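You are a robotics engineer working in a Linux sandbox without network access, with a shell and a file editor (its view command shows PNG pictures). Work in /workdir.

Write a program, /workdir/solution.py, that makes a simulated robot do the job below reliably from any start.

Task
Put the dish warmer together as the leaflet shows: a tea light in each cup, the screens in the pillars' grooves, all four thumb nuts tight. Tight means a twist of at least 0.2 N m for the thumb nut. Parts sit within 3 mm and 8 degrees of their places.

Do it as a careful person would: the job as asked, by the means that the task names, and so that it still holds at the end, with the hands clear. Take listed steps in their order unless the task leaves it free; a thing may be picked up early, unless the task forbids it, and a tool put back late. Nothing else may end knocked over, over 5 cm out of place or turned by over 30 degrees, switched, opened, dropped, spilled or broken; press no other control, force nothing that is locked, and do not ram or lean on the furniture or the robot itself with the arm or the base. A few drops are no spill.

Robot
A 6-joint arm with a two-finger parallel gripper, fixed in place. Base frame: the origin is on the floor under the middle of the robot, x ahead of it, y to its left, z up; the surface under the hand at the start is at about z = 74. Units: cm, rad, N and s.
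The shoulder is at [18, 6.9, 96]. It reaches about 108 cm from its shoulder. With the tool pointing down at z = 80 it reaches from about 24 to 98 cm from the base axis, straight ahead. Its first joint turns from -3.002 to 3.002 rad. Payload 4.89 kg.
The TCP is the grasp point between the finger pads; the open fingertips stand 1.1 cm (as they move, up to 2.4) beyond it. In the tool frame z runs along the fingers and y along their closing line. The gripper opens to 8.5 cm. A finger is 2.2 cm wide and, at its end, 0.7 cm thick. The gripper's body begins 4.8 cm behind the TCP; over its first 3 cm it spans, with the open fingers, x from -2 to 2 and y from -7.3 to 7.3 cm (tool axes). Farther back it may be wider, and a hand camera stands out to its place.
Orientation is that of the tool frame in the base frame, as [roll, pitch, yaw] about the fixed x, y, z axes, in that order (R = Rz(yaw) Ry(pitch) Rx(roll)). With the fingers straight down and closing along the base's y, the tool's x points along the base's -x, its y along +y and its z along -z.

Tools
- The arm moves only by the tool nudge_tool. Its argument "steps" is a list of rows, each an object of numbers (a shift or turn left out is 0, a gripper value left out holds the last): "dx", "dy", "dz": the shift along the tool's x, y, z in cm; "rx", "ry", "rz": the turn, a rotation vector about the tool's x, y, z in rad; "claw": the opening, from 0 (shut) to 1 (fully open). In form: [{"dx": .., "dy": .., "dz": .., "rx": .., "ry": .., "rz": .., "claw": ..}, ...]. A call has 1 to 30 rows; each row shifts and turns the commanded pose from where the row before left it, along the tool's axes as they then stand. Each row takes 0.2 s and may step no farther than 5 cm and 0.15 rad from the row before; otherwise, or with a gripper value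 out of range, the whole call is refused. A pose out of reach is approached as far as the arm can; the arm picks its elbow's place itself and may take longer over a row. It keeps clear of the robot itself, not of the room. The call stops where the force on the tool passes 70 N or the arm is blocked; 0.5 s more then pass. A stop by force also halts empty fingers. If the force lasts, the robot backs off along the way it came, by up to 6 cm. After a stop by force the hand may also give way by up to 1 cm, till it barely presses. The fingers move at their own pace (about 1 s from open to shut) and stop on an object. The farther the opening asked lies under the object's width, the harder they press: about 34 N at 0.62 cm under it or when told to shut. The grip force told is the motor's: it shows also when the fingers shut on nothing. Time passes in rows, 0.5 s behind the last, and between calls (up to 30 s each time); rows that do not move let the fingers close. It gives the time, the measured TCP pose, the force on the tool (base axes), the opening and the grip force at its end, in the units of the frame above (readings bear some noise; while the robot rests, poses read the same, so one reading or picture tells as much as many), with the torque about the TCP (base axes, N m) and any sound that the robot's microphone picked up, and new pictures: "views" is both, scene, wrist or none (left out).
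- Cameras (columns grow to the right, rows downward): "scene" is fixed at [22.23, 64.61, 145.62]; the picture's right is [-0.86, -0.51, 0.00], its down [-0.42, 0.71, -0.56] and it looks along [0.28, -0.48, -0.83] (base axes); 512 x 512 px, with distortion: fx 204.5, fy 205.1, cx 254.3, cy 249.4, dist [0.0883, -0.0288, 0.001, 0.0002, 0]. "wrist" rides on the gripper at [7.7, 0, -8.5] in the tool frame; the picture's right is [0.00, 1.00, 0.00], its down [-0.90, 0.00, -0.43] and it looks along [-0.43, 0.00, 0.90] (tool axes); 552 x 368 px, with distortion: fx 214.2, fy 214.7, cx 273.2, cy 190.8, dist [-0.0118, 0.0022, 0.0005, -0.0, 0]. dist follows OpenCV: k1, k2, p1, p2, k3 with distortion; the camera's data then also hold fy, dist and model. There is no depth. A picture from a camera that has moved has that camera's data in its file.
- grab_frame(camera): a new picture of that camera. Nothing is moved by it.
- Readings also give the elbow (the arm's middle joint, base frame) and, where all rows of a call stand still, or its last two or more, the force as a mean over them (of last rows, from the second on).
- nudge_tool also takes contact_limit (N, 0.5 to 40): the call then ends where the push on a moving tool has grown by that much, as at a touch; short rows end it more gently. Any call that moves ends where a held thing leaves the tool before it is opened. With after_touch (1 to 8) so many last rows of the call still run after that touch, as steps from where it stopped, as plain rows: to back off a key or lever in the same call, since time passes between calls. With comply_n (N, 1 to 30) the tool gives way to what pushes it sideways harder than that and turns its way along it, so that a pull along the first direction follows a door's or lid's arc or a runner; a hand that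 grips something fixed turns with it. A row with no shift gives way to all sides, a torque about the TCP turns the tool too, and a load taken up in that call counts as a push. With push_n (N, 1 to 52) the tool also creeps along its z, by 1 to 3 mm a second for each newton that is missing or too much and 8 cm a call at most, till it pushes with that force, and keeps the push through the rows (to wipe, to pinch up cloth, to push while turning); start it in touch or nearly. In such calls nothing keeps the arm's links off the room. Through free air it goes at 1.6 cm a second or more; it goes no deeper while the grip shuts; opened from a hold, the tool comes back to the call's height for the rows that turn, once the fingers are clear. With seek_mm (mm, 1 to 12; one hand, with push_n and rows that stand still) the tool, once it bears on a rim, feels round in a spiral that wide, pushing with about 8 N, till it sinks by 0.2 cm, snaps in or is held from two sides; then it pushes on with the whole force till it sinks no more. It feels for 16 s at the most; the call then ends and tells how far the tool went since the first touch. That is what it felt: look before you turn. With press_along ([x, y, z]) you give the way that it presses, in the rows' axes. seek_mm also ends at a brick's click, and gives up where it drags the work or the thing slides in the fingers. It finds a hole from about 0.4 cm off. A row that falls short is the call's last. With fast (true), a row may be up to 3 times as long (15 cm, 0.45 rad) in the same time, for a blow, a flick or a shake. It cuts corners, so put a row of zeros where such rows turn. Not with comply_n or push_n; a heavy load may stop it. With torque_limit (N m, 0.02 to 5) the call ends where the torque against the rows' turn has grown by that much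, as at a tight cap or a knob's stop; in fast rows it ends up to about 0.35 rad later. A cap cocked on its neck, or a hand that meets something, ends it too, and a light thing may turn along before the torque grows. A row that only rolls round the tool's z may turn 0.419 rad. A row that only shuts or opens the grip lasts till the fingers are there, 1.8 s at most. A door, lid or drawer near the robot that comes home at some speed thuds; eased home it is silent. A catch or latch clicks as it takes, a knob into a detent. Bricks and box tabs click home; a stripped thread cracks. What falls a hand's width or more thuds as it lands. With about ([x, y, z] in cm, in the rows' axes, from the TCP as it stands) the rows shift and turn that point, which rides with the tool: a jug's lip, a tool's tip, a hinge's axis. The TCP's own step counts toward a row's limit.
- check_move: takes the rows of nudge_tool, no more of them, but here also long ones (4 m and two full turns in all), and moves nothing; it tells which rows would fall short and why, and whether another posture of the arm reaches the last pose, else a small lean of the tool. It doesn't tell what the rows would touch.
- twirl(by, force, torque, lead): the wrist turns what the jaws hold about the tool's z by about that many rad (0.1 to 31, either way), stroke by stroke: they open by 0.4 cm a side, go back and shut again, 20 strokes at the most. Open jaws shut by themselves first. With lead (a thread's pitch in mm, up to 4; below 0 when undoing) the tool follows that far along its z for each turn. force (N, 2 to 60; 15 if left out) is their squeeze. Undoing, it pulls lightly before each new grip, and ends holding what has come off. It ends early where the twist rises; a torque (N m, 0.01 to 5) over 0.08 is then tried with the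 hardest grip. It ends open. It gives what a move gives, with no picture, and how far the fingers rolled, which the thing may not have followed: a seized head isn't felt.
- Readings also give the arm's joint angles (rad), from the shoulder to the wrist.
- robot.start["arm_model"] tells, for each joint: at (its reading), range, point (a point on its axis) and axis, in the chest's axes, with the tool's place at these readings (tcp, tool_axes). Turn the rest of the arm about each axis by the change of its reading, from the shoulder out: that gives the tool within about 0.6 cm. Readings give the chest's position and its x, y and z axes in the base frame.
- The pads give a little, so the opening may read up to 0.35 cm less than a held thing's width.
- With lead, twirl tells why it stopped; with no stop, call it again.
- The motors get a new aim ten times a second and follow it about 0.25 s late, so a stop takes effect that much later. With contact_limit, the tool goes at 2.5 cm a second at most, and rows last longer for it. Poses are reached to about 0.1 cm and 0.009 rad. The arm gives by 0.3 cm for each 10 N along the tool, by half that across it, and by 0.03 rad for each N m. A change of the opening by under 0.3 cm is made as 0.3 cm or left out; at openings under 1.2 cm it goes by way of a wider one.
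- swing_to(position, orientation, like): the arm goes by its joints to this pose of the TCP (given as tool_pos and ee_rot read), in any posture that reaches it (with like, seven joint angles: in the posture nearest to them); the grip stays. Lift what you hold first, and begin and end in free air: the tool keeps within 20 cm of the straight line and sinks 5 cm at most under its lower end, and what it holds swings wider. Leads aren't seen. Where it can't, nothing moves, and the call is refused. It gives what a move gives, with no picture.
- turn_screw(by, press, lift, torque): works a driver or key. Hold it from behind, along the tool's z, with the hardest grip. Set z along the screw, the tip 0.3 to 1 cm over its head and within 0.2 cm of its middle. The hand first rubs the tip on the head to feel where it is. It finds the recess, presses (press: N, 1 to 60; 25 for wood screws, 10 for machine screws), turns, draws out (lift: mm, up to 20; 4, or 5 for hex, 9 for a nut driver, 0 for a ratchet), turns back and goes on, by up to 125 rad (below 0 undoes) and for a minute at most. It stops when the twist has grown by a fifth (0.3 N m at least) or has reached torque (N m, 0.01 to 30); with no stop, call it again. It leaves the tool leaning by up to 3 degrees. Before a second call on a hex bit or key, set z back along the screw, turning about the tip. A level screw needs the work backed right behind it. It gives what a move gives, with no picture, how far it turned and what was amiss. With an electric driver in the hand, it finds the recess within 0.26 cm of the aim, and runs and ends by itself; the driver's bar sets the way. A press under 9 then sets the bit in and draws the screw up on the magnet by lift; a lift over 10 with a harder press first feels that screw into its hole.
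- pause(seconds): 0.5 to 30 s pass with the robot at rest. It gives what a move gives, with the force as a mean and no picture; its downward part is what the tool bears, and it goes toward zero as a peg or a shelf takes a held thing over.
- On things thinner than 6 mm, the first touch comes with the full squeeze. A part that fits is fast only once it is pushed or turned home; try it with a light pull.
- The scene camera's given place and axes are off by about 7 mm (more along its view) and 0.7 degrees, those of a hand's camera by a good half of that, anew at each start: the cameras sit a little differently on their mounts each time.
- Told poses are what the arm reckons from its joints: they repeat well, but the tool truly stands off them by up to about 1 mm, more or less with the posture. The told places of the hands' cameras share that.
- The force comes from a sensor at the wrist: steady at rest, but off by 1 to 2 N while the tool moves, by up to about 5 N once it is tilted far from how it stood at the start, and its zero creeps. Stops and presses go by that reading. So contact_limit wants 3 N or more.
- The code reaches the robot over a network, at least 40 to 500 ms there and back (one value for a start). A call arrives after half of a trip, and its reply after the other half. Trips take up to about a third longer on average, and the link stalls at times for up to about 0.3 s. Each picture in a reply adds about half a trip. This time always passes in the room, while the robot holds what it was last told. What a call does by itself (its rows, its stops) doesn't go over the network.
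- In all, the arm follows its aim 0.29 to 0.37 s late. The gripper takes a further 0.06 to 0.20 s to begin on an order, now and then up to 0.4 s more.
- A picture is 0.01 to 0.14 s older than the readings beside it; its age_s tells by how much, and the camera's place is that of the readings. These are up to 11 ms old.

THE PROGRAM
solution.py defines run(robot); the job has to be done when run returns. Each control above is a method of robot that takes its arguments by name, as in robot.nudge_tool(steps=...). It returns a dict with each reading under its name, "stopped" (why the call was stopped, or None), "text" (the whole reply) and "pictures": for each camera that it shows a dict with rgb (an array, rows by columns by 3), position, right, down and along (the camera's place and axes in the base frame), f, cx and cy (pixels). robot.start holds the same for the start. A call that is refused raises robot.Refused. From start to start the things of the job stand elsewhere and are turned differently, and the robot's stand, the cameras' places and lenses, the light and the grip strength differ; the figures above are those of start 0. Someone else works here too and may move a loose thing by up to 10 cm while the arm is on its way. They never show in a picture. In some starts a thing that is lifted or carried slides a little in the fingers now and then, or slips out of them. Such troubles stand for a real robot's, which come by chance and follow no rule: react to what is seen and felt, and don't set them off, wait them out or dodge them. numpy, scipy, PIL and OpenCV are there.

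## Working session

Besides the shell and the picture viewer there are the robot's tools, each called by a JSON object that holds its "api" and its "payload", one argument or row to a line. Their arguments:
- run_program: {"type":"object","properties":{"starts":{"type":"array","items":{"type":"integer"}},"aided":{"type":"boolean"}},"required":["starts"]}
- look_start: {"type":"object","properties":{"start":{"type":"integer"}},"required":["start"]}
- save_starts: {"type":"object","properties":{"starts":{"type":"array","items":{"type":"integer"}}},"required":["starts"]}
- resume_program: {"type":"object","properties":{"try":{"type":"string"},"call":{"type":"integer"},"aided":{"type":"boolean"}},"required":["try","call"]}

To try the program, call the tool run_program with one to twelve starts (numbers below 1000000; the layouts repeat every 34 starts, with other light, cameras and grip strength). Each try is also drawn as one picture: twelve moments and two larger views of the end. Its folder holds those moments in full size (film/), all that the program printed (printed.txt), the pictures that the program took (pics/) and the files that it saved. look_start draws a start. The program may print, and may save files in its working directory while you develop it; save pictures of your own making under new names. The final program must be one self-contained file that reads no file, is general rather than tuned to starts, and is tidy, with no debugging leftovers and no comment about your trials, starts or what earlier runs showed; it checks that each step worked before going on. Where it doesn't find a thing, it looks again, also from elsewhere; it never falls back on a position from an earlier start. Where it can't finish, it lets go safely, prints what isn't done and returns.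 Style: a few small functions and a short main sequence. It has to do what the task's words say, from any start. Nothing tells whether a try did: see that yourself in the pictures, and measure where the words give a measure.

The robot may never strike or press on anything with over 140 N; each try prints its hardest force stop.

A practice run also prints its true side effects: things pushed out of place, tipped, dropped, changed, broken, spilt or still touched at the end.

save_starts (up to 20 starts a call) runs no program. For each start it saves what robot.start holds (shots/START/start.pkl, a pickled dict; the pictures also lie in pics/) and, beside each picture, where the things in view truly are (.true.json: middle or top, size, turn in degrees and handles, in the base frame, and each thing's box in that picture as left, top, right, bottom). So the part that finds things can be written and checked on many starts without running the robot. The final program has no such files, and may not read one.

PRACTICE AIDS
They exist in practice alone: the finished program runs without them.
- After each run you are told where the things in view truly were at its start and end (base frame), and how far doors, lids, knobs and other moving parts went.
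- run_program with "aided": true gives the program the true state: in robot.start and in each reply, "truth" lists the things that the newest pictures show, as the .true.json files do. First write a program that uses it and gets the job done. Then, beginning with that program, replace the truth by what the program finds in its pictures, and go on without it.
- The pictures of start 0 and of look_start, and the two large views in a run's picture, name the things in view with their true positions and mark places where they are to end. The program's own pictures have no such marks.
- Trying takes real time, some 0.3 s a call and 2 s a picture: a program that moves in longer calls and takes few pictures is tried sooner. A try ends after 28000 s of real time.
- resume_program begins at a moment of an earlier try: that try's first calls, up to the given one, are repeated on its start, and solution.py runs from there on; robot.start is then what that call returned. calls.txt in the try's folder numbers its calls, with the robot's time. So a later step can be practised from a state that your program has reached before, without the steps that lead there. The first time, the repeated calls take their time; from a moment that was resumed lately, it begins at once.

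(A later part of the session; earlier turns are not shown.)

{"api": "run_program", "payload": {
  "starts": [47,48,49,50,51,52,53,54,55,56]
}}

```text
start 47: the program ran to its end; ended at 2153 s after 569 calls; force stops 0; side effects: none; picture: runs/028_start47/film.png
truly, at the start (base frame, cm): warmer base middle [78.9, -29.9, 78.5], turned -134.0 degrees; candle cup middle [66.3, -43.3, 74.7], turned -107.0 degrees; tea light middle [59.9, -54.3, 74.9], turned 116.0 degrees; candle cup middle [40.1, -56.2, 74.7], turned 132.0 degrees; tea light middle [58.9, -64.7, 74.9], turned -115.0 degrees; candle cup middle [41.2, -27.9, 74.7], turned 2.0 degrees; tea light middle [83.2, -67.0, 74.9], turned -4.0 degrees; grooved pillar middle [59.7, -40.1, 77.1], turned 105.0 degrees; grooved pillar middle [56.6, -29.8, 77.1], turned 68.0 degrees; grooved pillar middle [49.8, -44.0, 77.1], turned 158.0 degrees; grooved pillar middle [49.8, -18.2, 77.1], turned -55.0 degrees; wind screen middle [97.6, -14.1, 76.9], turned -45.0 degrees; wind screen middle [94.1, -17.6, 76.9], turned -45.0 degrees; top grate middle [103.1, 7.5, 75.1], turned 175.0 degrees; thumb nut middle [76.0, -51.2, 74.7], turned 126.0 degrees; thumb nut middle [94.8, -34.2, 74.7], turned -50.0 degrees
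truly, at the end (base frame, cm): warmer base middle [78.9, -29.9, 78.5], turned -134.0 degrees; tea light middle [74.2, -34.8, 76.6], turned 40.0 degrees; candle cup middle [78.9, -29.9, 75.9], turned -137.0 degrees; tea light middle [78.8, -30.0, 76.6], turned -72.0 degrees; candle cup middle [74.3, -34.8, 75.9], turned -58.0 degrees; grooved pillar middle [75.2, -41.7, 78.3], turned 45.0 degrees; grooved pillar middle [67.3, -34.1, 78.3], turned 46.0 degrees; grooved pillar middle [82.7, -18.1, 78.3], turned -132.0 degrees; wind screen middle [82.9, -33.8, 77.5], turned 46.0 degrees; wind screen middle [75.0, -26.2, 77.5], turned 46.0 degrees; top grate middle [78.9, -30.0, 82.5], turned 46.0 degrees; thumb nut middle [90.9, -25.4, 82.6], turned 158.0 degrees; thumb nut middle [74.9, -42.0, 82.6], turned -143.0 degrees; thumb nut middle [67.0, -34.3, 82.6], turned 158.0 degrees; thumb nut middle [83.0, -17.8, 82.6], turned 116.0 degrees; leaflet middle [101.9, -48.2, 87.3], turned -139.0 degrees
[0. 0. 1.]
[435] fetch thumb nut [ 95.  -34.3  74.8] up [0. 0. 1.]
[439] fetch thumb nut [ 95.  -34.4  74.8] up [0. 0. 1.]
[443] fetch thumb nut [ 95.  -34.4  74.8] up [0. 0. 1.]
[447] fetch thumb nut [ 94.9 -34.3  74.8] up [0. 0. 1.]
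[451] fetch thumb nut [ 95.  -34.3  74.8] up [0. 0. 1.]
[455] fetch thumb nut [ 95.  -34.3  74.8] up [0. 0. 1.]
[459] fetch thumb nut [ 95.  -34.4  74.8] up [0. 0. 1.]
[463] fetch thumb nut [ 95.  -34.4  74.8] up [0. 0. 1.]
[467] fetch thumb nut [ 94.9 -34.3  74.8] up [0. 0. 1.]
[469] Trouble: the thumb nut cannot be gripped.
[473] fetch thumb nut [ 94.9 -34.3  74.8] up [0. 0. 1.]
[473] fetch thumb nut [ 95.  -34.3  74.8] up [0. 0. 1.]
[477] fetch thumb nut [ 95.  -34.3  74.8] up [0. 0. 1.]
[481] fetch thumb nut [ 95.  -34.3  74.8] up [0. 0. 1.]
[485] fetch thumb nut [ 95.  -34.3  74.8] up [0. 0. 1.]
[485] fetch thumb nut [ 95.  -34.3  74.8] up [0. 0. 1.]
[485] fetch thumb nut [ 95.  -34.3  74.8] up [0. 0. 1.]
[485] fetch thumb nut [ 95.  -34.3  74.8] up [0. 0. 1.]
[485] fetch thumb nut [ 95.  -34.3  74.8] up [0. 0. 1.]
[485] fetch thumb nut [ 95.  -34.3  74.8] up [0. 0. 1.]
[485] Trouble: the thumb nut cannot be gripped.
[491] fetch thumb nut [ 95.  -34.4  74.8] up [0. 0. 1.]
[493] fetch thumb nut [ 94.9 -34.3  74.8] up [0. 0. 1.]
[493] fetch thumb nut [ 94.9 -34.3  74.8] up [0. 0. 1.]
[493] fetch thumb nut [ 94.9 -34.3  74.8] up [0. 0. 1.]
[493] fetch thumb nut [ 94.9 -34.3  74.8] up [0. 0. 1.]
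[493] fetch thumb nut [ 94.9 -34.3  74.8] up [0. 0. 1.]
[493] fetch thumb nut [ 94.9 -34.3  74.8] up [0. 0. 1.]
[493] fetch thumb nut [ 94.9 -34.3  74.8] up [0. 0. 1.]
[493] fetch thumb nut [ 94.9 -34.3  74.8] up [0. 0. 1.]
[493] fetch thumb nut [ 94.9 -34.3  74.8] up [0. 0. 1.]
[493] Trouble: the thumb nut cannot be gripped.
[497] fetch thumb nut [ 94.9 -34.3  74.8] up [0. 0. 1.]
[501] fetch thumb nut [ 95.  -34.4  74.8] up [0. 0. 1.]
[505] fetch thumb nut [ 95.  -34.4  74.8] up [0. 0. 1.]
[509] fetch thumb nut [ 95.  -34.3  74.8] up [0. 0. 1.]
[513] fetch thumb nut [ 95.  -34.3  74.8] up [0. 0. 1.]
[517] fetch thumb nut [ 95.  -34.4  74.8] up [0. 0. 1.]
[521] fetch thumb nut [ 95.  -34.3  74.8] up [0. 0. 1.]
[525] fetch thumb nut [ 94.9 -34.3  74.8] up [0. 0. 1.]
[529] fetch thumb nut [ 95.  -34.3  74.8] up [0. 0. 1.]
[533] fetch thumb nut [ 95.  -34.4  74.8] up [0. 0. 1.]
[535] Trouble: the thumb nut cannot be gripped.
[539] fetch thumb nut [ 95.  -34.3  74.8] up [0. 0. 1.]
[569] The dish warmer is put together.
cpu 373 seated 17

start 48: the program ran to its end; ended at 2186 s after 832 calls; force stops 0; side effects: none; picture: runs/028_start48/film.png
truly, at the start (base frame, cm): warmer base middle [78.3, -19.4, 78.5], turned -133.0 degrees; candle cup middle [47.0, -48.5, 74.7], turned 5.0 degrees; tea light middle [46.4, -25.1, 74.9], turned -113.0 degrees; candle cup middle [63.0, -54.0, 74.7], turned -21.0 degrees; tea light middle [68.8, -60.2, 74.9], turned -63.0 degrees; candle cup middle [56.1, -41.5, 74.7], turned -1.0 degrees; tea light middle [77.5, -37.6, 74.9], turned 32.0 degrees; grooved pillar middle [59.7, -12.4, 77.1], turned -85.0 degrees; grooved pillar middle [56.6, -20.3, 77.1], turned 134.0 degrees; grooved pillar middle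 [35.7, -33.3, 77.1], turned 174.0 degrees; grooved pillar middle [52.1, -57.6, 77.1], turned -170.0 degrees; wind screen middle [97.6, -7.1, 76.9], turned -45.0 degrees; wind screen middle [94.0, -10.6, 76.9], turned -45.0 degrees; top grate middle [110.8, 9.1, 75.1], turned 62.0 degrees; thumb nut middle [57.4, -32.8, 74.7], turned -130.0 degrees; thumb nut middle [89.1, -31.6, 74.7], turned 39.0 degrees
truly, at the end (base frame, cm): warmer base middle [78.3, -19.4, 78.5], turned -133.0 degrees; candle cup middle [73.7, -24.4, 75.9], turned -113.0 degrees; tea light middle [73.8, -24.4, 76.6], turned 175.0 degrees; candle cup middle [82.9, -14.5, 75.9], turned 116.0 degrees; tea light middle [83.0, -14.5, 76.6], turned 0.0 degrees; candle cup middle [78.2, -19.5, 75.9], turned 77.0 degrees; tea light middle [78.2, -19.4, 76.6], turned 36.0 degrees; grooved pillar middle [66.6, -23.9, 78.3], turned 48.0 degrees; grooved pillar middle [89.9, -15.0, 78.3], turned -133.0 degrees; grooved pillar middle [81.8, -7.6, 78.3], turned -129.0 degrees; grooved pillar middle [74.8, -31.3, 78.3], turned 47.0 degrees; wind screen middle [74.3, -15.7, 77.5], turned 47.0 degrees; wind screen middle [92.2, -12.2, 75.9], turned -45.0 degrees; top grate middle [110.8, 9.1, 75.1], turned 62.0 degrees; thumb nut middle [57.4, -32.8, 74.7], turned -130.0 degrees; thumb nut middle [89.1, -31.6, 74.7], turned 39.0 degrees
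[454] Trouble: the screen does not go into its grooves.
[470] Trouble: the screen is not where it was seen.
[529] Trouble: no screen was found.
[562] Trouble: no screen was found.
[595] Trouble: no screen was found.
[628] Trouble: no screen was found.
[661] Trouble: no screen was found.
[694] Trouble: no screen was found.
[727] Trouble: no screen was found.
[760] Trouble: no screen was found.
[793] Trouble: no screen was found.
[826] Trouble: no screen was found.
[832] Not in place: 1 x grate, 1 x screen, 4 x thumb nut
cpu 352 seated 11

start 49: the program ran to its end; ended at 1380 s after 338 calls; force stops 0; side effects: none; picture: runs/028_start49/film.png
truly, at the start (base frame, cm): warmer base middle [67.4, -27.6, 78.5], turned -111.0 degrees; candle cup middle [44.5, -62.1, 74.7], turned 130.0 degrees; tea light middle [77.6, -64.6, 74.9], turned 79.0 degrees; candle cup middle [48.0, -44.7, 74.7], turned -78.0 degrees; tea light middle [84.1, -35.4, 74.9], turned -50.0 degrees; candle cup middle [60.8, -57.5, 74.7], turned 53.0 degrees; tea light middle [28.5, -40.8, 74.9], turned -141.0 degrees; grooved pillar middle [53.3, -52.2, 77.1], turned 149.0 degrees; grooved pillar middle [46.5, -35.5, 77.1], turned 175.0 degrees; grooved pillar middle [61.5, -66.7, 77.1], turned -155.0 degrees; grooved pillar middle [57.1, -72.2, 77.1], turned -143.0 degrees; wind screen middle [94.1, -17.6, 76.9], turned -45.0 degrees; wind screen middle [90.5, -21.2, 76.9], turned -45.0 degrees; top grate middle [111.1, -10.2, 75.1], turned 147.0 degrees; thumb nut middle [34.4, -61.4, 74.7], turned -1.0 degrees; thumb nut middle [64.5, -52.9, 74.7], turned -52.0 degrees
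truly, at the end (base frame, cm): warmer base middle [67.4, -27.6, 78.5], turned -111.0 degrees; candle cup middle [67.3, -27.6, 75.9], turned 125.0 degrees; candle cup middle [65.0, -33.9, 75.9], turned -160.0 degrees; tea light middle [67.4, -27.7, 76.6], turned -57.0 degrees; tea light middle [65.0, -33.8, 76.6], turned 167.0 degrees; grooved pillar middle [66.3, -15.2, 78.3], turned -112.0 degrees; grooved pillar middle [58.3, -36.0, 78.3], turned 69.0 degrees; grooved pillar middle [68.5, -39.9, 78.3], turned 69.0 degrees; wind screen middle [72.5, -29.6, 77.5], turned -111.0 degrees; wind screen middle [62.3, -25.6, 77.5], turned -111.0 degrees; top grate middle [67.4, -27.7, 82.5], turned 69.0 degrees; thumb nut middle [66.4, -14.9, 82.6], turned -174.0 degrees; thumb nut middle [58.2, -36.4, 82.6], turned 178.0 degrees; thumb nut middle [68.4, -40.3, 82.6], turned -84.0 degrees; thumb nut middle [76.7, -18.9, 82.6], turned -157.0 degrees; leaflet middle [100.9, -49.4, 87.3], turned -138.0 degrees
[96] fetch tea light [ 77.7 -64.4  74.9] up [0. 0. 1.]
[338] The dish warmer is put together.
cpu 34 seated 17

start 50: the program ran to its end; ended at 967 s after 356 calls; force stops 0; side effects: none; picture: runs/028_start50/film.png
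truly, at the start (base frame, cm): warmer base middle [68.6, -26.1, 78.5], turned -135.0 degrees; candle cup middle [43.3, -23.4, 74.7], turned 46.0 degrees; tea light middle [52.5, -44.2, 74.9], turned -160.0 degrees; candle cup middle [41.4, -66.6, 74.7], turned 27.0 degrees; tea light middle [36.7, -37.7, 74.9], turned -177.0 degrees; candle cup middle [48.0, -34.1, 74.7], turned 60.0 degrees; tea light middle [29.4, -40.5, 74.9], turned 99.0 degrees; grooved pillar middle [76.4, -33.9, 77.1], turned 71.0 degrees; grooved pillar middle [42.5, -54.5, 77.1], turned -58.0 degrees; grooved pillar middle [57.4, -63.1, 77.1], turned -170.0 degrees; grooved pillar middle [71.0, -40.5, 77.1], turned 157.0 degrees; wind screen middle [87.0, -10.6, 76.9], turned -45.0 degrees; wind screen middle [83.4, -14.1, 76.9], turned -45.0 degrees; top grate middle [104.6, 3.0, 75.1], turned 177.0 degrees; thumb nut middle [64.4, -11.5, 74.7], turned 165.0 degrees; thumb nut middle [60.5, -18.4, 74.7], turned -94.0 degrees
truly, at the end (base frame, cm): warmer base middle [68.6, -26.1, 78.5], turned -135.0 degrees; candle cup middle [63.7, -30.9, 75.9], turned -74.0 degrees; tea light middle [73.4, -21.3, 76.6], turned -9.0 degrees; candle cup middle [73.3, -21.4, 75.9], turned 172.0 degrees; tea light middle [68.4, -26.1, 76.6], turned -116.0 degrees; candle cup middle [68.5, -26.1, 75.9], turned 129.0 degrees; tea light middle [63.7, -31.0, 76.6], turned 37.0 degrees; grooved pillar middle [56.8, -30.1, 78.3], turned 45.0 degrees; grooved pillar middle [72.6, -14.3, 78.3], turned -136.0 degrees; grooved pillar middle [64.6, -37.9, 78.3], turned 44.0 degrees; grooved pillar middle [80.4, -22.2, 78.3], turned -136.0 degrees; wind screen middle [64.7, -22.2, 77.5], turned -135.0 degrees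; wind screen middle [80.9, -16.5, 75.2], turned -45.0 degrees; top grate middle [104.6, 3.0, 75.1], turned 177.0 degrees; thumb nut middle [64.4, -11.5, 74.7], turned 165.0 degrees; thumb nut middle [60.5, -18.4, 74.7], turned -94.0 degrees
[134] Trouble: stopped in row 2: the held thing left the tool; the commanded pose is now the measured one.
[138] DROP grooved pillar bring tool [ 71.3 -40.5  82.7] from [ 71.4 -40.4] on base [ -8.2 -12.2   8.7] []
[196] Trouble: stopped in row 2: the held thing left the tool; the commanded pose is now the measured one.
[200] DROP wind screen bring tool [ 82.  -12.6  83.3] from [ 83.4 -14. ] on base [19.  -0.1  9.3] []
[214] Trouble: stopped in row 1: the held thing left the tool; the commanded pose is now the measured one.
[218] DROP wind screen bring tool [ 82.  -12.5  83.5] from [ 83.4 -13.9] on base [19.1  0.   9.5] []
[255] Trouble: the screen is not where it was seen.
[264] Trouble: the screen is not where it was seen.
[277] Trouble: the screen is not where it was seen.
[286] Trouble: the screen cannot be gripped.
[294] Trouble: the screen is not where it was seen.
[307] Trouble: the screen is not where it was seen.
[316] Trouble: the screen is not where it was seen.
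[329] Trouble: the screen is not where it was seen.
[337] Trouble: the screen is not where it was seen.
[350] Trouble: the screen is not where it was seen.
[356] Not in place: 1 x grate, 1 x screen, 4 x thumb nut
cpu 84 seated 11

start 51: the program ran to its end; ended at 1339 s after 346 calls; force stops 0; side effects: none; picture: runs/028_start51/film.png
truly, at the start (base frame, cm): warmer base middle [68.1, -13.4, 78.5], turned 132.0 degrees; candle cup middle [43.4, -46.3, 74.7], turned 113.0 degrees; tea light middle [62.1, -55.8, 74.9], turned 162.0 degrees; candle cup middle [31.4, -48.7, 74.7], turned 105.0 degrees; tea light middle [50.6, -15.8, 74.9], turned -71.0 degrees; candle cup middle [47.4, -61.8, 74.7], turned -70.0 degrees; tea light middle [72.9, -64.8, 74.9], turned -110.0 degrees; grooved pillar middle [54.1, -31.7, 77.1], turned -150.0 degrees; grooved pillar middle [76.4, -31.0, 77.1], turned 76.0 degrees; grooved pillar middle [30.3, -37.1, 77.1], turned -160.0 degrees; grooved pillar middle [31.5, -26.1, 77.1], turned 35.0 degrees; wind screen middle [90.5, -7.1, 76.9], turned -45.0 degrees; wind screen middle [87.0, -10.6, 76.9], turned -45.0 degrees; top grate middle [104.3, 10.0, 75.1], turned -85.0 degrees; thumb nut middle [53.2, -22.8, 74.7], turned -100.0 degrees; thumb nut middle [53.9, -46.9, 74.7], turned 16.0 degrees
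truly, at the end (base frame, cm): warmer base middle [68.1, -13.5, 78.5], turned 132.0 degrees; candle cup middle [68.1, -13.5, 75.9], turned 125.0 degrees; tea light middle [68.1, -13.5, 76.6], turned 158.0 degrees; candle cup middle [72.6, -18.5, 75.9], turned 86.0 degrees; tea light middle [72.6, -18.4, 76.6], turned -117.0 degrees; candle cup middle [63.6, -8.4, 75.9], turned 167.0 degrees; tea light middle [63.6, -8.5, 76.6], turned 110.0 degrees; grooved pillar middle [71.4, -25.4, 78.3], turned 132.0 degrees; grooved pillar middle [79.6, -18.1, 78.3], turned 132.0 degrees; grooved pillar middle [64.7, -1.5, 78.3], turned -48.0 degrees; grooved pillar middle [56.5, -8.8, 78.3], turned -48.0 degrees; wind screen middle [72.1, -9.8, 77.5], turned -48.0 degrees; wind screen middle [63.9, -17.1, 77.5], turned -48.0 degrees; top grate middle [68.1, -13.5, 82.5], turned -48.0 degrees; thumb nut middle [56.3, -8.6, 82.6], turned 109.0 degrees; thumb nut middle [71.6, -25.7, 82.6], turned -46.0 degrees
[97] fetch tea light [ 72.9 -64.6  74.9] up [0. 0. 1.]
[346] The dish warmer is put together.
cpu 32 seated 17

start 52: the program ran to its end; ended at 1292 s after 722 calls; force stops 0; side effects: none; picture: runs/028_start52/film.png
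truly, at the start (base frame, cm): warmer base middle [79.8, -27.5, 78.5], turned -160.0 degrees; candle cup middle [69.1, -45.5, 74.7], turned 154.0 degrees; tea light middle [62.9, -53.8, 74.9], turned 139.0 degrees; candle cup middle [34.4, -36.6, 74.7], turned -153.0 degrees; tea light middle [59.9, -39.9, 74.9], turned 35.0 degrees; candle cup middle [39.3, -47.3, 74.7], turned 79.0 degrees; tea light middle [46.6, -26.0, 74.9], turned -27.0 degrees; grooved pillar middle [62.4, -69.9, 77.1], turned -58.0 degrees; grooved pillar middle [56.8, -26.4, 77.1], turned 174.0 degrees; grooved pillar middle [49.3, -51.8, 77.1], turned -59.0 degrees; grooved pillar middle [46.8, -45.7, 77.1], turned 125.0 degrees; wind screen middle [94.0, -10.6, 76.9], turned -45.0 degrees; wind screen middle [90.5, -14.1, 76.9], turned -45.0 degrees; top grate middle [111.6, -3.9, 75.1], turned -24.0 degrees; thumb nut middle [68.2, -16.2, 74.7], turned 113.0 degrees; thumb nut middle [63.1, -13.7, 74.7], turned 28.0 degrees
truly, at the end (base frame, cm): warmer base middle [77.9, -26.6, 78.5], turned -160.0 degrees; candle cup middle [84.3, -24.4, 75.9], turned -112.0 degrees; tea light middle [84.2, -24.4, 76.6], turned -114.0 degrees; candle cup middle [71.6, -28.9, 75.9], turned 76.0 degrees; tea light middle [77.9, -26.5, 76.6], turned 96.0 degrees; candle cup middle [77.8, -26.5, 75.9], turned 167.0 degrees; tea light middle [71.7, -28.9, 76.6], turned -115.0 degrees; grooved pillar middle [69.3, -35.5, 78.3], turned 20.0 degrees; grooved pillar middle [86.6, -17.6, 78.3], turned -159.0 degrees; grooved pillar middle [65.6, -25.2, 78.3], turned 20.0 degrees; grooved pillar middle [90.2, -28.1, 78.3], turned -161.0 degrees; wind screen middle [94.0, -10.6, 76.9], turned -45.0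 degrees; wind screen middle [90.7, -13.5, 78.3], turned -44.0 degrees; top grate middle [111.6, -3.9, 75.1], turned -24.0 degrees; thumb nut middle [68.2, -16.2, 74.7], turned 113.0 degrees; thumb nut middle [63.1, -13.7, 74.7], turned 28.0 degrees
[476] Trouble: the screen does not go into its grooves.
[512] Trouble: the screen does not meet the plate.
[536] Trouble: the screen does not meet the plate.
[560] Trouble: the screen does not meet the plate.
[584] Trouble: the screen does not meet the plate.
[608] Trouble: the screen does not meet the plate.
[636] Trouble: the screen does not meet the plate.
[660] Trouble: the screen does not meet the plate.
[684] Trouble: the screen does not meet the plate.
[710] Trouble: the screen does not meet the plate.
[722] Not in place: 1 x grate, 2 x screen, 4 x thumb nut
cpu 48 seated 10

start 53: the program ran to its end; ended at 1612 s after 428 calls; force stops 0; side effects: none; picture: runs/028_start53/film.png
truly, at the start (base frame, cm): warmer base middle [78.9, -27.7, 78.5], turned -133.0 degrees; candle cup middle [61.7, -39.6, 74.7], turned -151.0 degrees; tea light middle [86.3, -43.2, 74.9], turned -64.0 degrees; candle cup middle [47.9, -21.7, 74.7], turned 134.0 degrees; tea light middle [53.2, -66.9, 74.9], turned 32.0 degrees; candle cup middle [71.1, -59.4, 74.7], turned 51.0 degrees; tea light middle [65.8, -45.0, 74.9], turned 40.0 degrees; grooved pillar middle [79.1, -57.2, 77.1], turned 87.0 degrees; grooved pillar middle [56.5, -21.6, 77.1], turned 152.0 degrees; grooved pillar middle [58.9, -45.9, 77.1], turned -164.0 degrees; grooved pillar middle [64.3, -61.9, 77.1], turned 83.0 degrees; wind screen middle [97.6, -14.1, 76.9], turned -45.0 degrees; wind screen middle [94.1, -17.6, 76.9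], turned -45.0 degrees; top grate middle [112.1, 2.2, 75.1], turned 155.0 degrees; thumb nut middle [77.7, -45.0, 74.7], turned -32.0 degrees; thumb nut middle [71.9, -47.1, 74.7], turned 115.0 degrees
truly, at the end (base frame, cm): warmer base middle [78.9, -27.7, 78.5], turned -133.0 degrees; candle cup middle [78.8, -27.7, 75.9], turned -75.0 degrees; tea light middle [83.4, -22.7, 76.6], turned 57.0 degrees; candle cup middle [74.2, -32.6, 75.9], turned 1.0 degrees; tea light middle [78.8, -27.7, 76.6], turned 90.0 degrees; tea light middle [74.2, -32.6, 76.6], turned -63.0 degrees; grooved pillar middle [75.3, -39.6, 78.3], turned 47.0 degrees; grooved pillar middle [82.4, -15.9, 78.3], turned -131.0 degrees; grooved pillar middle [67.3, -32.1, 78.3], turned 50.0 degrees; wind screen middle [82.8, -31.5, 77.5], turned 47.0 degrees; wind screen middle [74.9, -24.0, 77.5], turned 47.0 degrees; top grate middle [78.9, -27.7, 82.5], turned 47.0 degrees; thumb nut middle [75.1, -39.9, 82.6], turned -89.0 degrees; thumb nut middle [67.0, -32.4, 82.6], turned -89.0 degrees; thumb nut middle [90.7, -23.0, 82.6], turned 49.0 degrees; thumb nut middle [82.7, -15.5, 82.6], turned 51.0 degrees
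[159] fetch pillar [ 79.1 -57.3  77.1] up [0. 0. 1.]
[176] Trouble: stopped in row 2: the held thing left the tool; the commanded pose is now the measured one.
[180] DROP grooved pillar bring tool [ 40.9 -26.1  90.7] from [ 40.9 -26.1] on base [-24.8  28.9  16.7] []
[187] fetch pillar [ 37.7 -20.9  75. ] up [0. 1. 0.]
[428] The dish warmer is put together.
cpu 42 seated 17

start 54: the program ran to its end; ended at 1372 s after 350 calls; force stops 0; side effects: none; picture: runs/028_start54/film.png
truly, at the start (base frame, cm): warmer base middle [63.7, -28.4, 78.5], turned -135.0 degrees; candle cup middle [38.5, -19.1, 74.7], turned -77.0 degrees; tea light middle [44.1, -43.4, 74.9], turned 48.0 degrees; candle cup middle [53.4, -15.4, 74.7], turned 0.0 degrees; tea light middle [45.8, -24.0, 74.9], turned 148.0 degrees; candle cup middle [34.1, -26.4, 74.7], turned 158.0 degrees; tea light middle [36.8, -69.3, 74.9], turned -51.0 degrees; grooved pillar middle [56.2, -55.9, 77.1], turned 6.0 degrees; grooved pillar middle [73.2, -42.4, 77.1], turned -101.0 degrees; grooved pillar middle [58.8, -46.6, 77.1], turned 146.0 degrees; grooved pillar middle [67.1, -47.8, 77.1], turned -49.0 degrees; wind screen middle [83.4, -14.1, 76.9], turned -45.0 degrees; wind screen middle [79.9, -17.6, 76.9], turned -45.0 degrees; top grate middle [95.5, -5.0, 75.1], turned -40.0 degrees; thumb nut middle [37.7, -48.4, 74.7], turned -14.0 degrees; thumb nut middle [47.2, -61.2, 74.7], turned -176.0 degrees
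truly, at the end (base frame, cm): warmer base middle [63.7, -28.3, 78.5], turned -135.0 degrees; candle cup middle [58.9, -33.2, 75.9], turned 163.0 degrees; tea light middle [63.7, -28.3, 76.6], turned 77.0 degrees; tea light middle [58.8, -33.1, 76.6], turned 55.0 degrees; candle cup middle [63.7, -28.3, 75.9], turned -127.0 degrees; grooved pillar middle [75.5, -24.4, 78.3], turned -134.0 degrees; grooved pillar middle [59.8, -40.1, 78.3], turned 45.0 degrees; grooved pillar middle [67.7, -16.6, 78.3], turned -135.0 degrees; grooved pillar middle [51.9, -32.3, 78.3], turned 46.0 degrees; wind screen middle [67.7, -32.2, 77.5], turned 45.0 degrees; wind screen middle [59.9, -24.4, 77.5], turned 44.0 degrees; top grate middle [63.7, -28.4, 82.5], turned -135.0 degrees; thumb nut middle [68.0, -16.3, 82.6], turned 58.0 degrees; thumb nut middle [51.7, -32.5, 82.6], turned 48.0 degrees; thumb nut middle [59.4, -40.3, 82.6], turned 31.0 degrees; thumb nut middle [75.8, -24.1, 82.6], turned 77.0 degrees
[187] Trouble: the pillar is not where it was seen.
[350] The dish warmer is put together.
cpu 42 seated 17

start 55: the program ran to its end; ended at 1664 s after 419 calls; force stops 0; side effects: none; picture: runs/028_start55/film.png
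truly, at the start (base frame, cm): warmer base middle [84.7, 25.6, 78.5], turned 91.0 degrees; candle cup middle [68.1, 20.2, 74.7], turned 84.0 degrees; tea light middle [59.0, 15.1, 74.9], turned 62.0 degrees; candle cup middle [103.9, 5.2, 74.7], turned 44.0 degrees; tea light middle [108.6, -14.9, 74.9], turned -3.0 degrees; candle cup middle [79.4, -16.4, 74.7], turned -120.0 degrees; tea light middle [90.4, -22.8, 74.9], turned 80.0 degrees; grooved pillar middle [63.4, 30.2, 77.1], turned -33.0 degrees; grooved pillar middle [74.5, -4.5, 77.1], turned -174.0 degrees; grooved pillar middle [90.9, 0.7, 77.1], turned -104.0 degrees; grooved pillar middle [54.4, -10.5, 77.1], turned -56.0 degrees; wind screen middle [84.0, 49.0, 76.9], turned 0.0 degrees; wind screen middle [84.0, 44.0, 76.9], turned 0.0 degrees; top grate middle [74.2, 67.3, 75.1], turned -139.0 degrees; thumb nut middle [92.2, 7.9, 74.7], turned -39.0 degrees; thumb nut middle [85.9, 5.3, 74.7], turned -144.0 degrees
truly, at the end (base frame, cm): warmer base middle [81.7, 24.5, 78.5], turned 91.0 degrees; candle cup middle [81.8, 17.7, 75.9], turned -50.0 degrees; tea light middle [81.9, 17.8, 76.6], turned -22.0 degrees; candle cup middle [81.6, 24.4, 75.9], turned -31.0 degrees; tea light middle [81.5, 24.4, 76.6], turned 123.0 degrees; grooved pillar middle [87.1, 35.7, 78.3], turned -90.0 degrees; grooved pillar middle [76.3, 13.3, 78.3], turned 91.0 degrees; grooved pillar middle [87.3, 13.4, 78.3], turned 91.0 degrees; grooved pillar middle [76.0, 35.5, 78.3], turned -92.0 degrees; wind screen middle [87.2, 24.6, 77.5], turned 91.0 degrees; wind screen middle [76.1, 24.4, 77.5], turned 91.0 degrees; top grate middle [81.7, 24.5, 82.5], turned 91.0 degrees; thumb nut middle [87.3, 13.0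, 82.6], turned -97.0 degrees; thumb nut middle [87.1, 36.0, 82.6], turned -125.0 degrees; thumb nut middle [76.1, 35.9, 82.6], turned 129.0 degrees; thumb nut middle [76.3, 12.9, 82.6], turned 136.0 degrees
[49] fetch cup [104.    5.2  74.8] up [0. 0. 1.]
[105] fetch tea light [108.8 -14.9  74.9] up [0. 0. 1.]
[419] The dish warmer is put together.
cpu 32 seated 17

start 56: the program ran to its end; ended at 1426 s after 357 calls; force stops 0; side effects: none; picture: runs/028_start56/film.png
truly, at the start (base frame, cm): warmer base middle [61.6, 27.9, 78.5], turned -92.0 degrees; candle cup middle [74.1, 26.1, 74.7], turned -10.0 degrees; tea light middle [64.6, -8.5, 74.9], turned -107.0 degrees; candle cup middle [43.7, 1.7, 74.7], turned 106.0 degrees; tea light middle [57.9, -14.6, 74.9], turned 40.0 degrees; candle cup middle [55.8, -2.6, 74.7], turned 112.0 degrees; tea light middle [74.5, -11.4, 74.9], turned 92.0 degrees; grooved pillar middle [73.1, 4.3, 77.1], turned -91.0 degrees; grooved pillar middle [55.4, 6.7, 77.1], turned -8.0 degrees; grooved pillar middle [66.1, 6.7, 77.1], turned 106.0 degrees; grooved pillar middle [68.6, -20.7, 77.1], turned 178.0 degrees; wind screen middle [64.0, 49.0, 76.9], turned 0.0 degrees; wind screen middle [64.0, 44.0, 76.9], turned 0.0 degrees; top grate middle [61.9, 72.4, 75.1], turned 19.0 degrees; thumb nut middle [41.4, -6.8, 74.7], turned 125.0 degrees; thumb nut middle [41.9, 12.1, 74.7], turned 18.0 degrees
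truly, at the end (base frame, cm): warmer base middle [61.6, 27.9, 78.5], turned -92.0 degrees; candle cup middle [61.8, 34.6, 75.9], turned 108.0 degrees; tea light middle [61.4, 27.9, 76.6], turned -50.0 degrees; candle cup middle [61.4, 21.1, 75.9], turned -15.0 degrees; tea light middle [61.3, 21.2, 76.6], turned -24.0 degrees; candle cup middle [61.5, 27.9, 75.9], turned -160.0 degrees; tea light middle [61.7, 34.7, 76.6], turned 169.0 degrees; grooved pillar middle [66.8, 16.7, 78.3], turned 89.0 degrees; grooved pillar middle [56.4, 39.2, 78.3], turned -93.0 degrees; grooved pillar middle [67.4, 38.9, 78.3], turned -92.0 degrees; grooved pillar middle [55.7, 17.0, 78.3], turned 90.0 degrees; wind screen middle [67.1, 27.8, 77.5], turned 88.0 degrees; wind screen middle [56.0, 28.2, 77.5], turned 88.0 degrees; top grate middle [61.6, 28.0, 82.5], turned -92.0 degrees; thumb nut middle [66.7, 16.2, 82.6], turned 77.0 degrees; thumb nut middle [56.4, 39.6, 82.6], turned 60.0 degrees
[254] Trouble: stopped in row 2: the held thing left the tool; the commanded pose is now the measured one.
[258] DROP top grate bring tool [58.2 67.6 88. ] from [58.1 67.6] on base [39.6  4.6 14. ] []
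[331] fetch thumb nut [41.4 -6.9 74.8] up [0. 0. 1.]
[357] The dish warmer is put together.
cpu 47 seated 17
```

```bash
cd /workdir; grep "seat pillar" runs/028_start48/lines.txt runs/028_start52/lines.txt | cut -c9-130; for s in 48 52; do echo == $s; awk '/seat pillar/{n++} n==4' runs/028_start$s/lines.txt | grep -v "base\|lower screen -1" | head -34 | cut -c1-120; done
```

```text
_start48/lines.txt:[144]   seat pillar True [-0.01  0.01 -0.07] [-0.004  0.001 -0.019] 0.73
_start48/lines.txt:[160]   seat pillar True [-0.12  0.06 -0.01] [0.004 0.015 0.008] 0.81
_start48/lines.txt:[176]   seat pillar True [-0.05  0.07 -0.03] [0.002 0.001 0.005] 0.83
_start48/lines.txt:[192]   seat pillar True [-0.    0.08 -0.04] [ 0.007 -0.001 -0.01 ] 0.77
_start52/lines.txt:[162]   seat pillar True [-0.13 -0.03 -0.06] [-0.007  0.012  0.011] 0.69
_start52/lines.txt:[178]   seat pillar True [ 0.05  0.06 -0.01] [-0.002 -0.002 -0.005] 0.77
_start52/lines.txt:[194]   seat pillar True [-0.05 -0.08 -0.05] [-0.001  0.01   0.002] 0.83
_start52/lines.txt:[210]   seat pillar True [-0.03 -0.01  0.01] [-0.01   0.005  0.012] 0.74
== 48
[192]   seat pillar True [-0.    0.08 -0.04] [ 0.007 -0.001 -0.01 ] 0.77
[199]     screen [ 1.2   0.06 -0.44] [ 0.    -0.    -0.001] [0.73 0.68] at [0.72 0.06 5.56]
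[207]     screen [-0.04  0.    0.01] [-0.     0.    -0.006] [0.6  0.58] at [0.69 0.06 5.58]
[226]     lower screen 5.5 -> 6.24 True [0.2, -3.6, -1.4] [-0.05, -0.14, -0.39]
[230]     screen [-0.04  0.04  0.01] [ 0.     0.    -0.001] [0.72 0.66] at [0.65 0.11 5.59]
[249]     lower screen 5.5 -> 6.15 True [0.8, -1.7, -1.4] [0.02, -0.26, -0.37]
[253]     screen [-0.02 -0.02  0.01] [ 0. -0. -0.] [0.67 0.66] at [0.63 0.09 5.6 ]
[272]     lower screen 5.5 -> 6.21 True [1.7, -2.6, -2.0] [-0.05, -0.16, -0.44]
[276]     screen [-0.02 -0.06  0.01] [-0.    -0.    -0.001] [0.57 0.6 ] at [0.61 0.03 5.59]
[295]     lower screen 5.5 -> 6.17 True [0.7, -3.0, -1.0] [-0.04, -0.2, -0.43]
[299]     screen [ 0.04 -0.02 -0.01] [-0.     0.     0.001] [0.65 0.58] at [0.64 0.01 5.57]
[318]     lower screen 5.5 -> 6.22 True [1.3, -2.5, -2.5] [-0.07, -0.18, -0.46]
[322]     screen [-0.06  0.02  0.02] [ 0.    -0.     0.001] [0.61 0.55] at [0.6  0.03 5.61]
[341]     lower screen 5.5 -> 6.14 True [1.7, -2.1, -1.9] [-0.07, -0.13, -0.4]
[345]     screen [-0.02 -0.02  0.01] [ 0.     0.    -0.001] [0.63 0.55] at [0.57 0.02 5.6 ]
[364]     lower screen 5.5 -> 6.27 True [1.0, -2.9, -2.2] [-0.06, -0.16, -0.42]
[368]     screen [ 0.   -0.01  0.  ] [ 0. -0. -0.] [0.56 0.58] at [0.57 0.   5.6 ]
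[387]     lower screen 5.5 -> 6.14 True [2.9, -2.4, -2.3] [-0.14, -0.1, -0.53]
[391]     screen [-0.02  0.    0.01] [ 0. -0.  0.] [0.68 0.66] at [0.55 0.   5.6 ]
[410]     lower screen 5.5 -> 6.21 True [1.4, -2.3, -2.0] [-0.08, -0.1, -0.4]
[414]     screen [-0.04 -0.03  0.01] [-0.     0.    -0.001] [0.65 0.66] at [ 0.51 -0.03  5.61]
[433]     lower screen 5.5 -> 6.13 True [1.7, -3.4, -2.6] [-0.17, -0.08, -0.54]
[437]     screen [-0.02 -0.01  0.01] [ 0.     0.    -0.001] [0.55 0.58] at [ 0.49 -0.04  5.63]
[450]     lower screen 5.5 -> 6.18 True [1.3, -2.6, -0.8] [-0.04, -0.25, -0.42]
[454]     screen [ 0.   -0.04  0.  ] [0.    0.    0.001] [0.53 0.6 ] at [ 0.49 -0.08  5.61]
[454] Trouble: the screen does not go into its grooves.
[470] Trouble: the screen is not where it was seen.
[485]     screen [-0.14  0.03  0.  ] [-0.     0.    -0.001] [0.76 0.43] at [-2.14  0.03  5.67]
[493]     screen [0.02 0.07 0.  ] [-0.     0.    -0.008] [0.85 0.44] at [-2.12  0.09  5.7 ]
[498]     lower screen 5.5 -> 5.52 False [0.4, 0.7, -0.8] [-0.08, 0.1, 0.07]
[499]     lower screen -0.5 -> -0.01 True [0.1, 0.1, 0.4] [-0.03, 0.03, 0.05]
[502]   seat screen True [-0.    0.07  0.  ] [ 0.     0.    -0.009] 0.93
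[529] Trouble: no screen was found.
[562] Trouble: no screen was found.
== 52
[210]   seat pillar True [-0.03 -0.01  0.01] [-0.01   0.005  0.012] 0.74
[215]     screen [ 0.11  0.   -0.04] [-0.    -0.     0.001] [0.67 0.69] at [-0.37  0.    5.89]
[223]     screen [ 0.07 -0.   -0.03] [ 0.     0.    -0.001] [0.64 0.69] at [-0.3  -0.    5.85]
[242]     lower screen 5.5 -> 6.06 True [2.3, -3.5, -2.3] [-0.04, 0.27, -0.34]
[246]     screen [ 0.02 -0.04 -0.01] [-0.  0. -0.] [0.6 0.6] at [-0.28 -0.04  5.84]
[265]     lower screen 5.5 -> 6.08 True [1.5, -3.4, -2.2] [-0.14, 0.22, -0.44]
[269]     screen [ 0.02 -0.01 -0.01] [-0.  0. -0.] [0.6 0.6] at [-0.26 -0.05  5.82]
[288]     lower screen 5.5 -> 6.12 True [1.6, -3.9, -2.5] [-0.12, 0.25, -0.46]
[292]     screen [ 0.02 -0.02 -0.01] [0. 0. 0.] [0.51 0.6 ] at [-0.25 -0.08  5.81]
[311]     lower screen 5.5 -> 6.05 True [3.2, -3.6, -2.7] [-0.12, 0.28, -0.48]
[315]     screen [-0.   -0.03  0.  ] [-0.    -0.    -0.001] [0.58 0.57] at [-0.25 -0.11  5.8 ]
[334]     lower screen 5.5 -> 6.1 True [3.0, -4.1, -3.2] [-0.13, 0.26, -0.52]
[338]     screen [-0.  0.  0.] [-0.    -0.    -0.002] [0.49 0.57] at [-0.26 -0.11  5.79]
[357]     lower screen 5.5 -> 6.0 True [3.0, -3.9, -2.4] [-0.04, 0.36, -0.39]
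[361]     screen [-0.02 -0.    0.01] [0.    0.    0.002] [0.49 0.57] at [-0.28 -0.11  5.77]
[380]     lower screen 5.5 -> 6.34 True [3.2, -3.8, -3.3] [-0.17, 0.35, -0.51]
[384]     screen [-0.06 -0.02  0.02] [-0.     0.    -0.003] [0.48 0.56] at [-0.34 -0.13  5.8 ]
[403]     lower screen 5.5 -> 6.1 True [3.1, -4.0, -2.7] [-0.12, 0.24, -0.52]
[407]     screen [ 0.04 -0.05 -0.01] [ 0.    -0.     0.003] [0.59 0.6 ] at [-0.3  -0.18  5.79]
[426]     lower screen 5.5 -> 6.1 True [2.8, -3.8, -2.2] [-0.1, 0.15, -0.46]
[430]     screen [ 0.02 -0.   -0.01] [ 0. -0.  0.] [0.56 0.56] at [-0.28 -0.19  5.78]
[449]     lower screen 5.5 -> 6.06 True [2.5, -3.9, -3.0] [-0.24, 0.22, -0.55]
[453]     screen [-0.02 -0.03  0.01] [ 0.    -0.    -0.001] [0.5  0.56] at [-0.31 -0.22  5.76]
[472]     lower screen 5.5 -> 6.04 True [2.4, -4.3, -3.0] [-0.18, 0.19, -0.56]
[476]     screen [ 0.04 -0.02 -0.01] [ 0. -0.  0.] [0.5  0.56] at [-0.27 -0.24  5.75]
[476] Trouble: the screen does not go into its grooves.
[495]     screen [ 0.   -0.03  0.  ] [-0. -0.  0.] [0.6  0.69] at [-0.48 -0.03  6.03]
[512] Trouble: the screen does not meet the plate.
[529]     screen [ 0.06 -0.05 -0.02] [-0.     0.     0.002] [0.58 0.69] at [-0.42 -0.05  5.94]
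[536] Trouble: the screen does not meet the plate.
[553]     screen [ 0.02 -0.03 -0.01] [ 0.  0. -0.] [0.62 0.67] at [-0.46 -0.03  5.98]
[560] Trouble: the screen does not meet the plate.
[577]     screen [ 0.06 -0.04 -0.02] [-0.     0.     0.002] [0.58 0.64] at [-0.42 -0.04  5.88]
[584] Trouble: the screen does not meet the plate.
```

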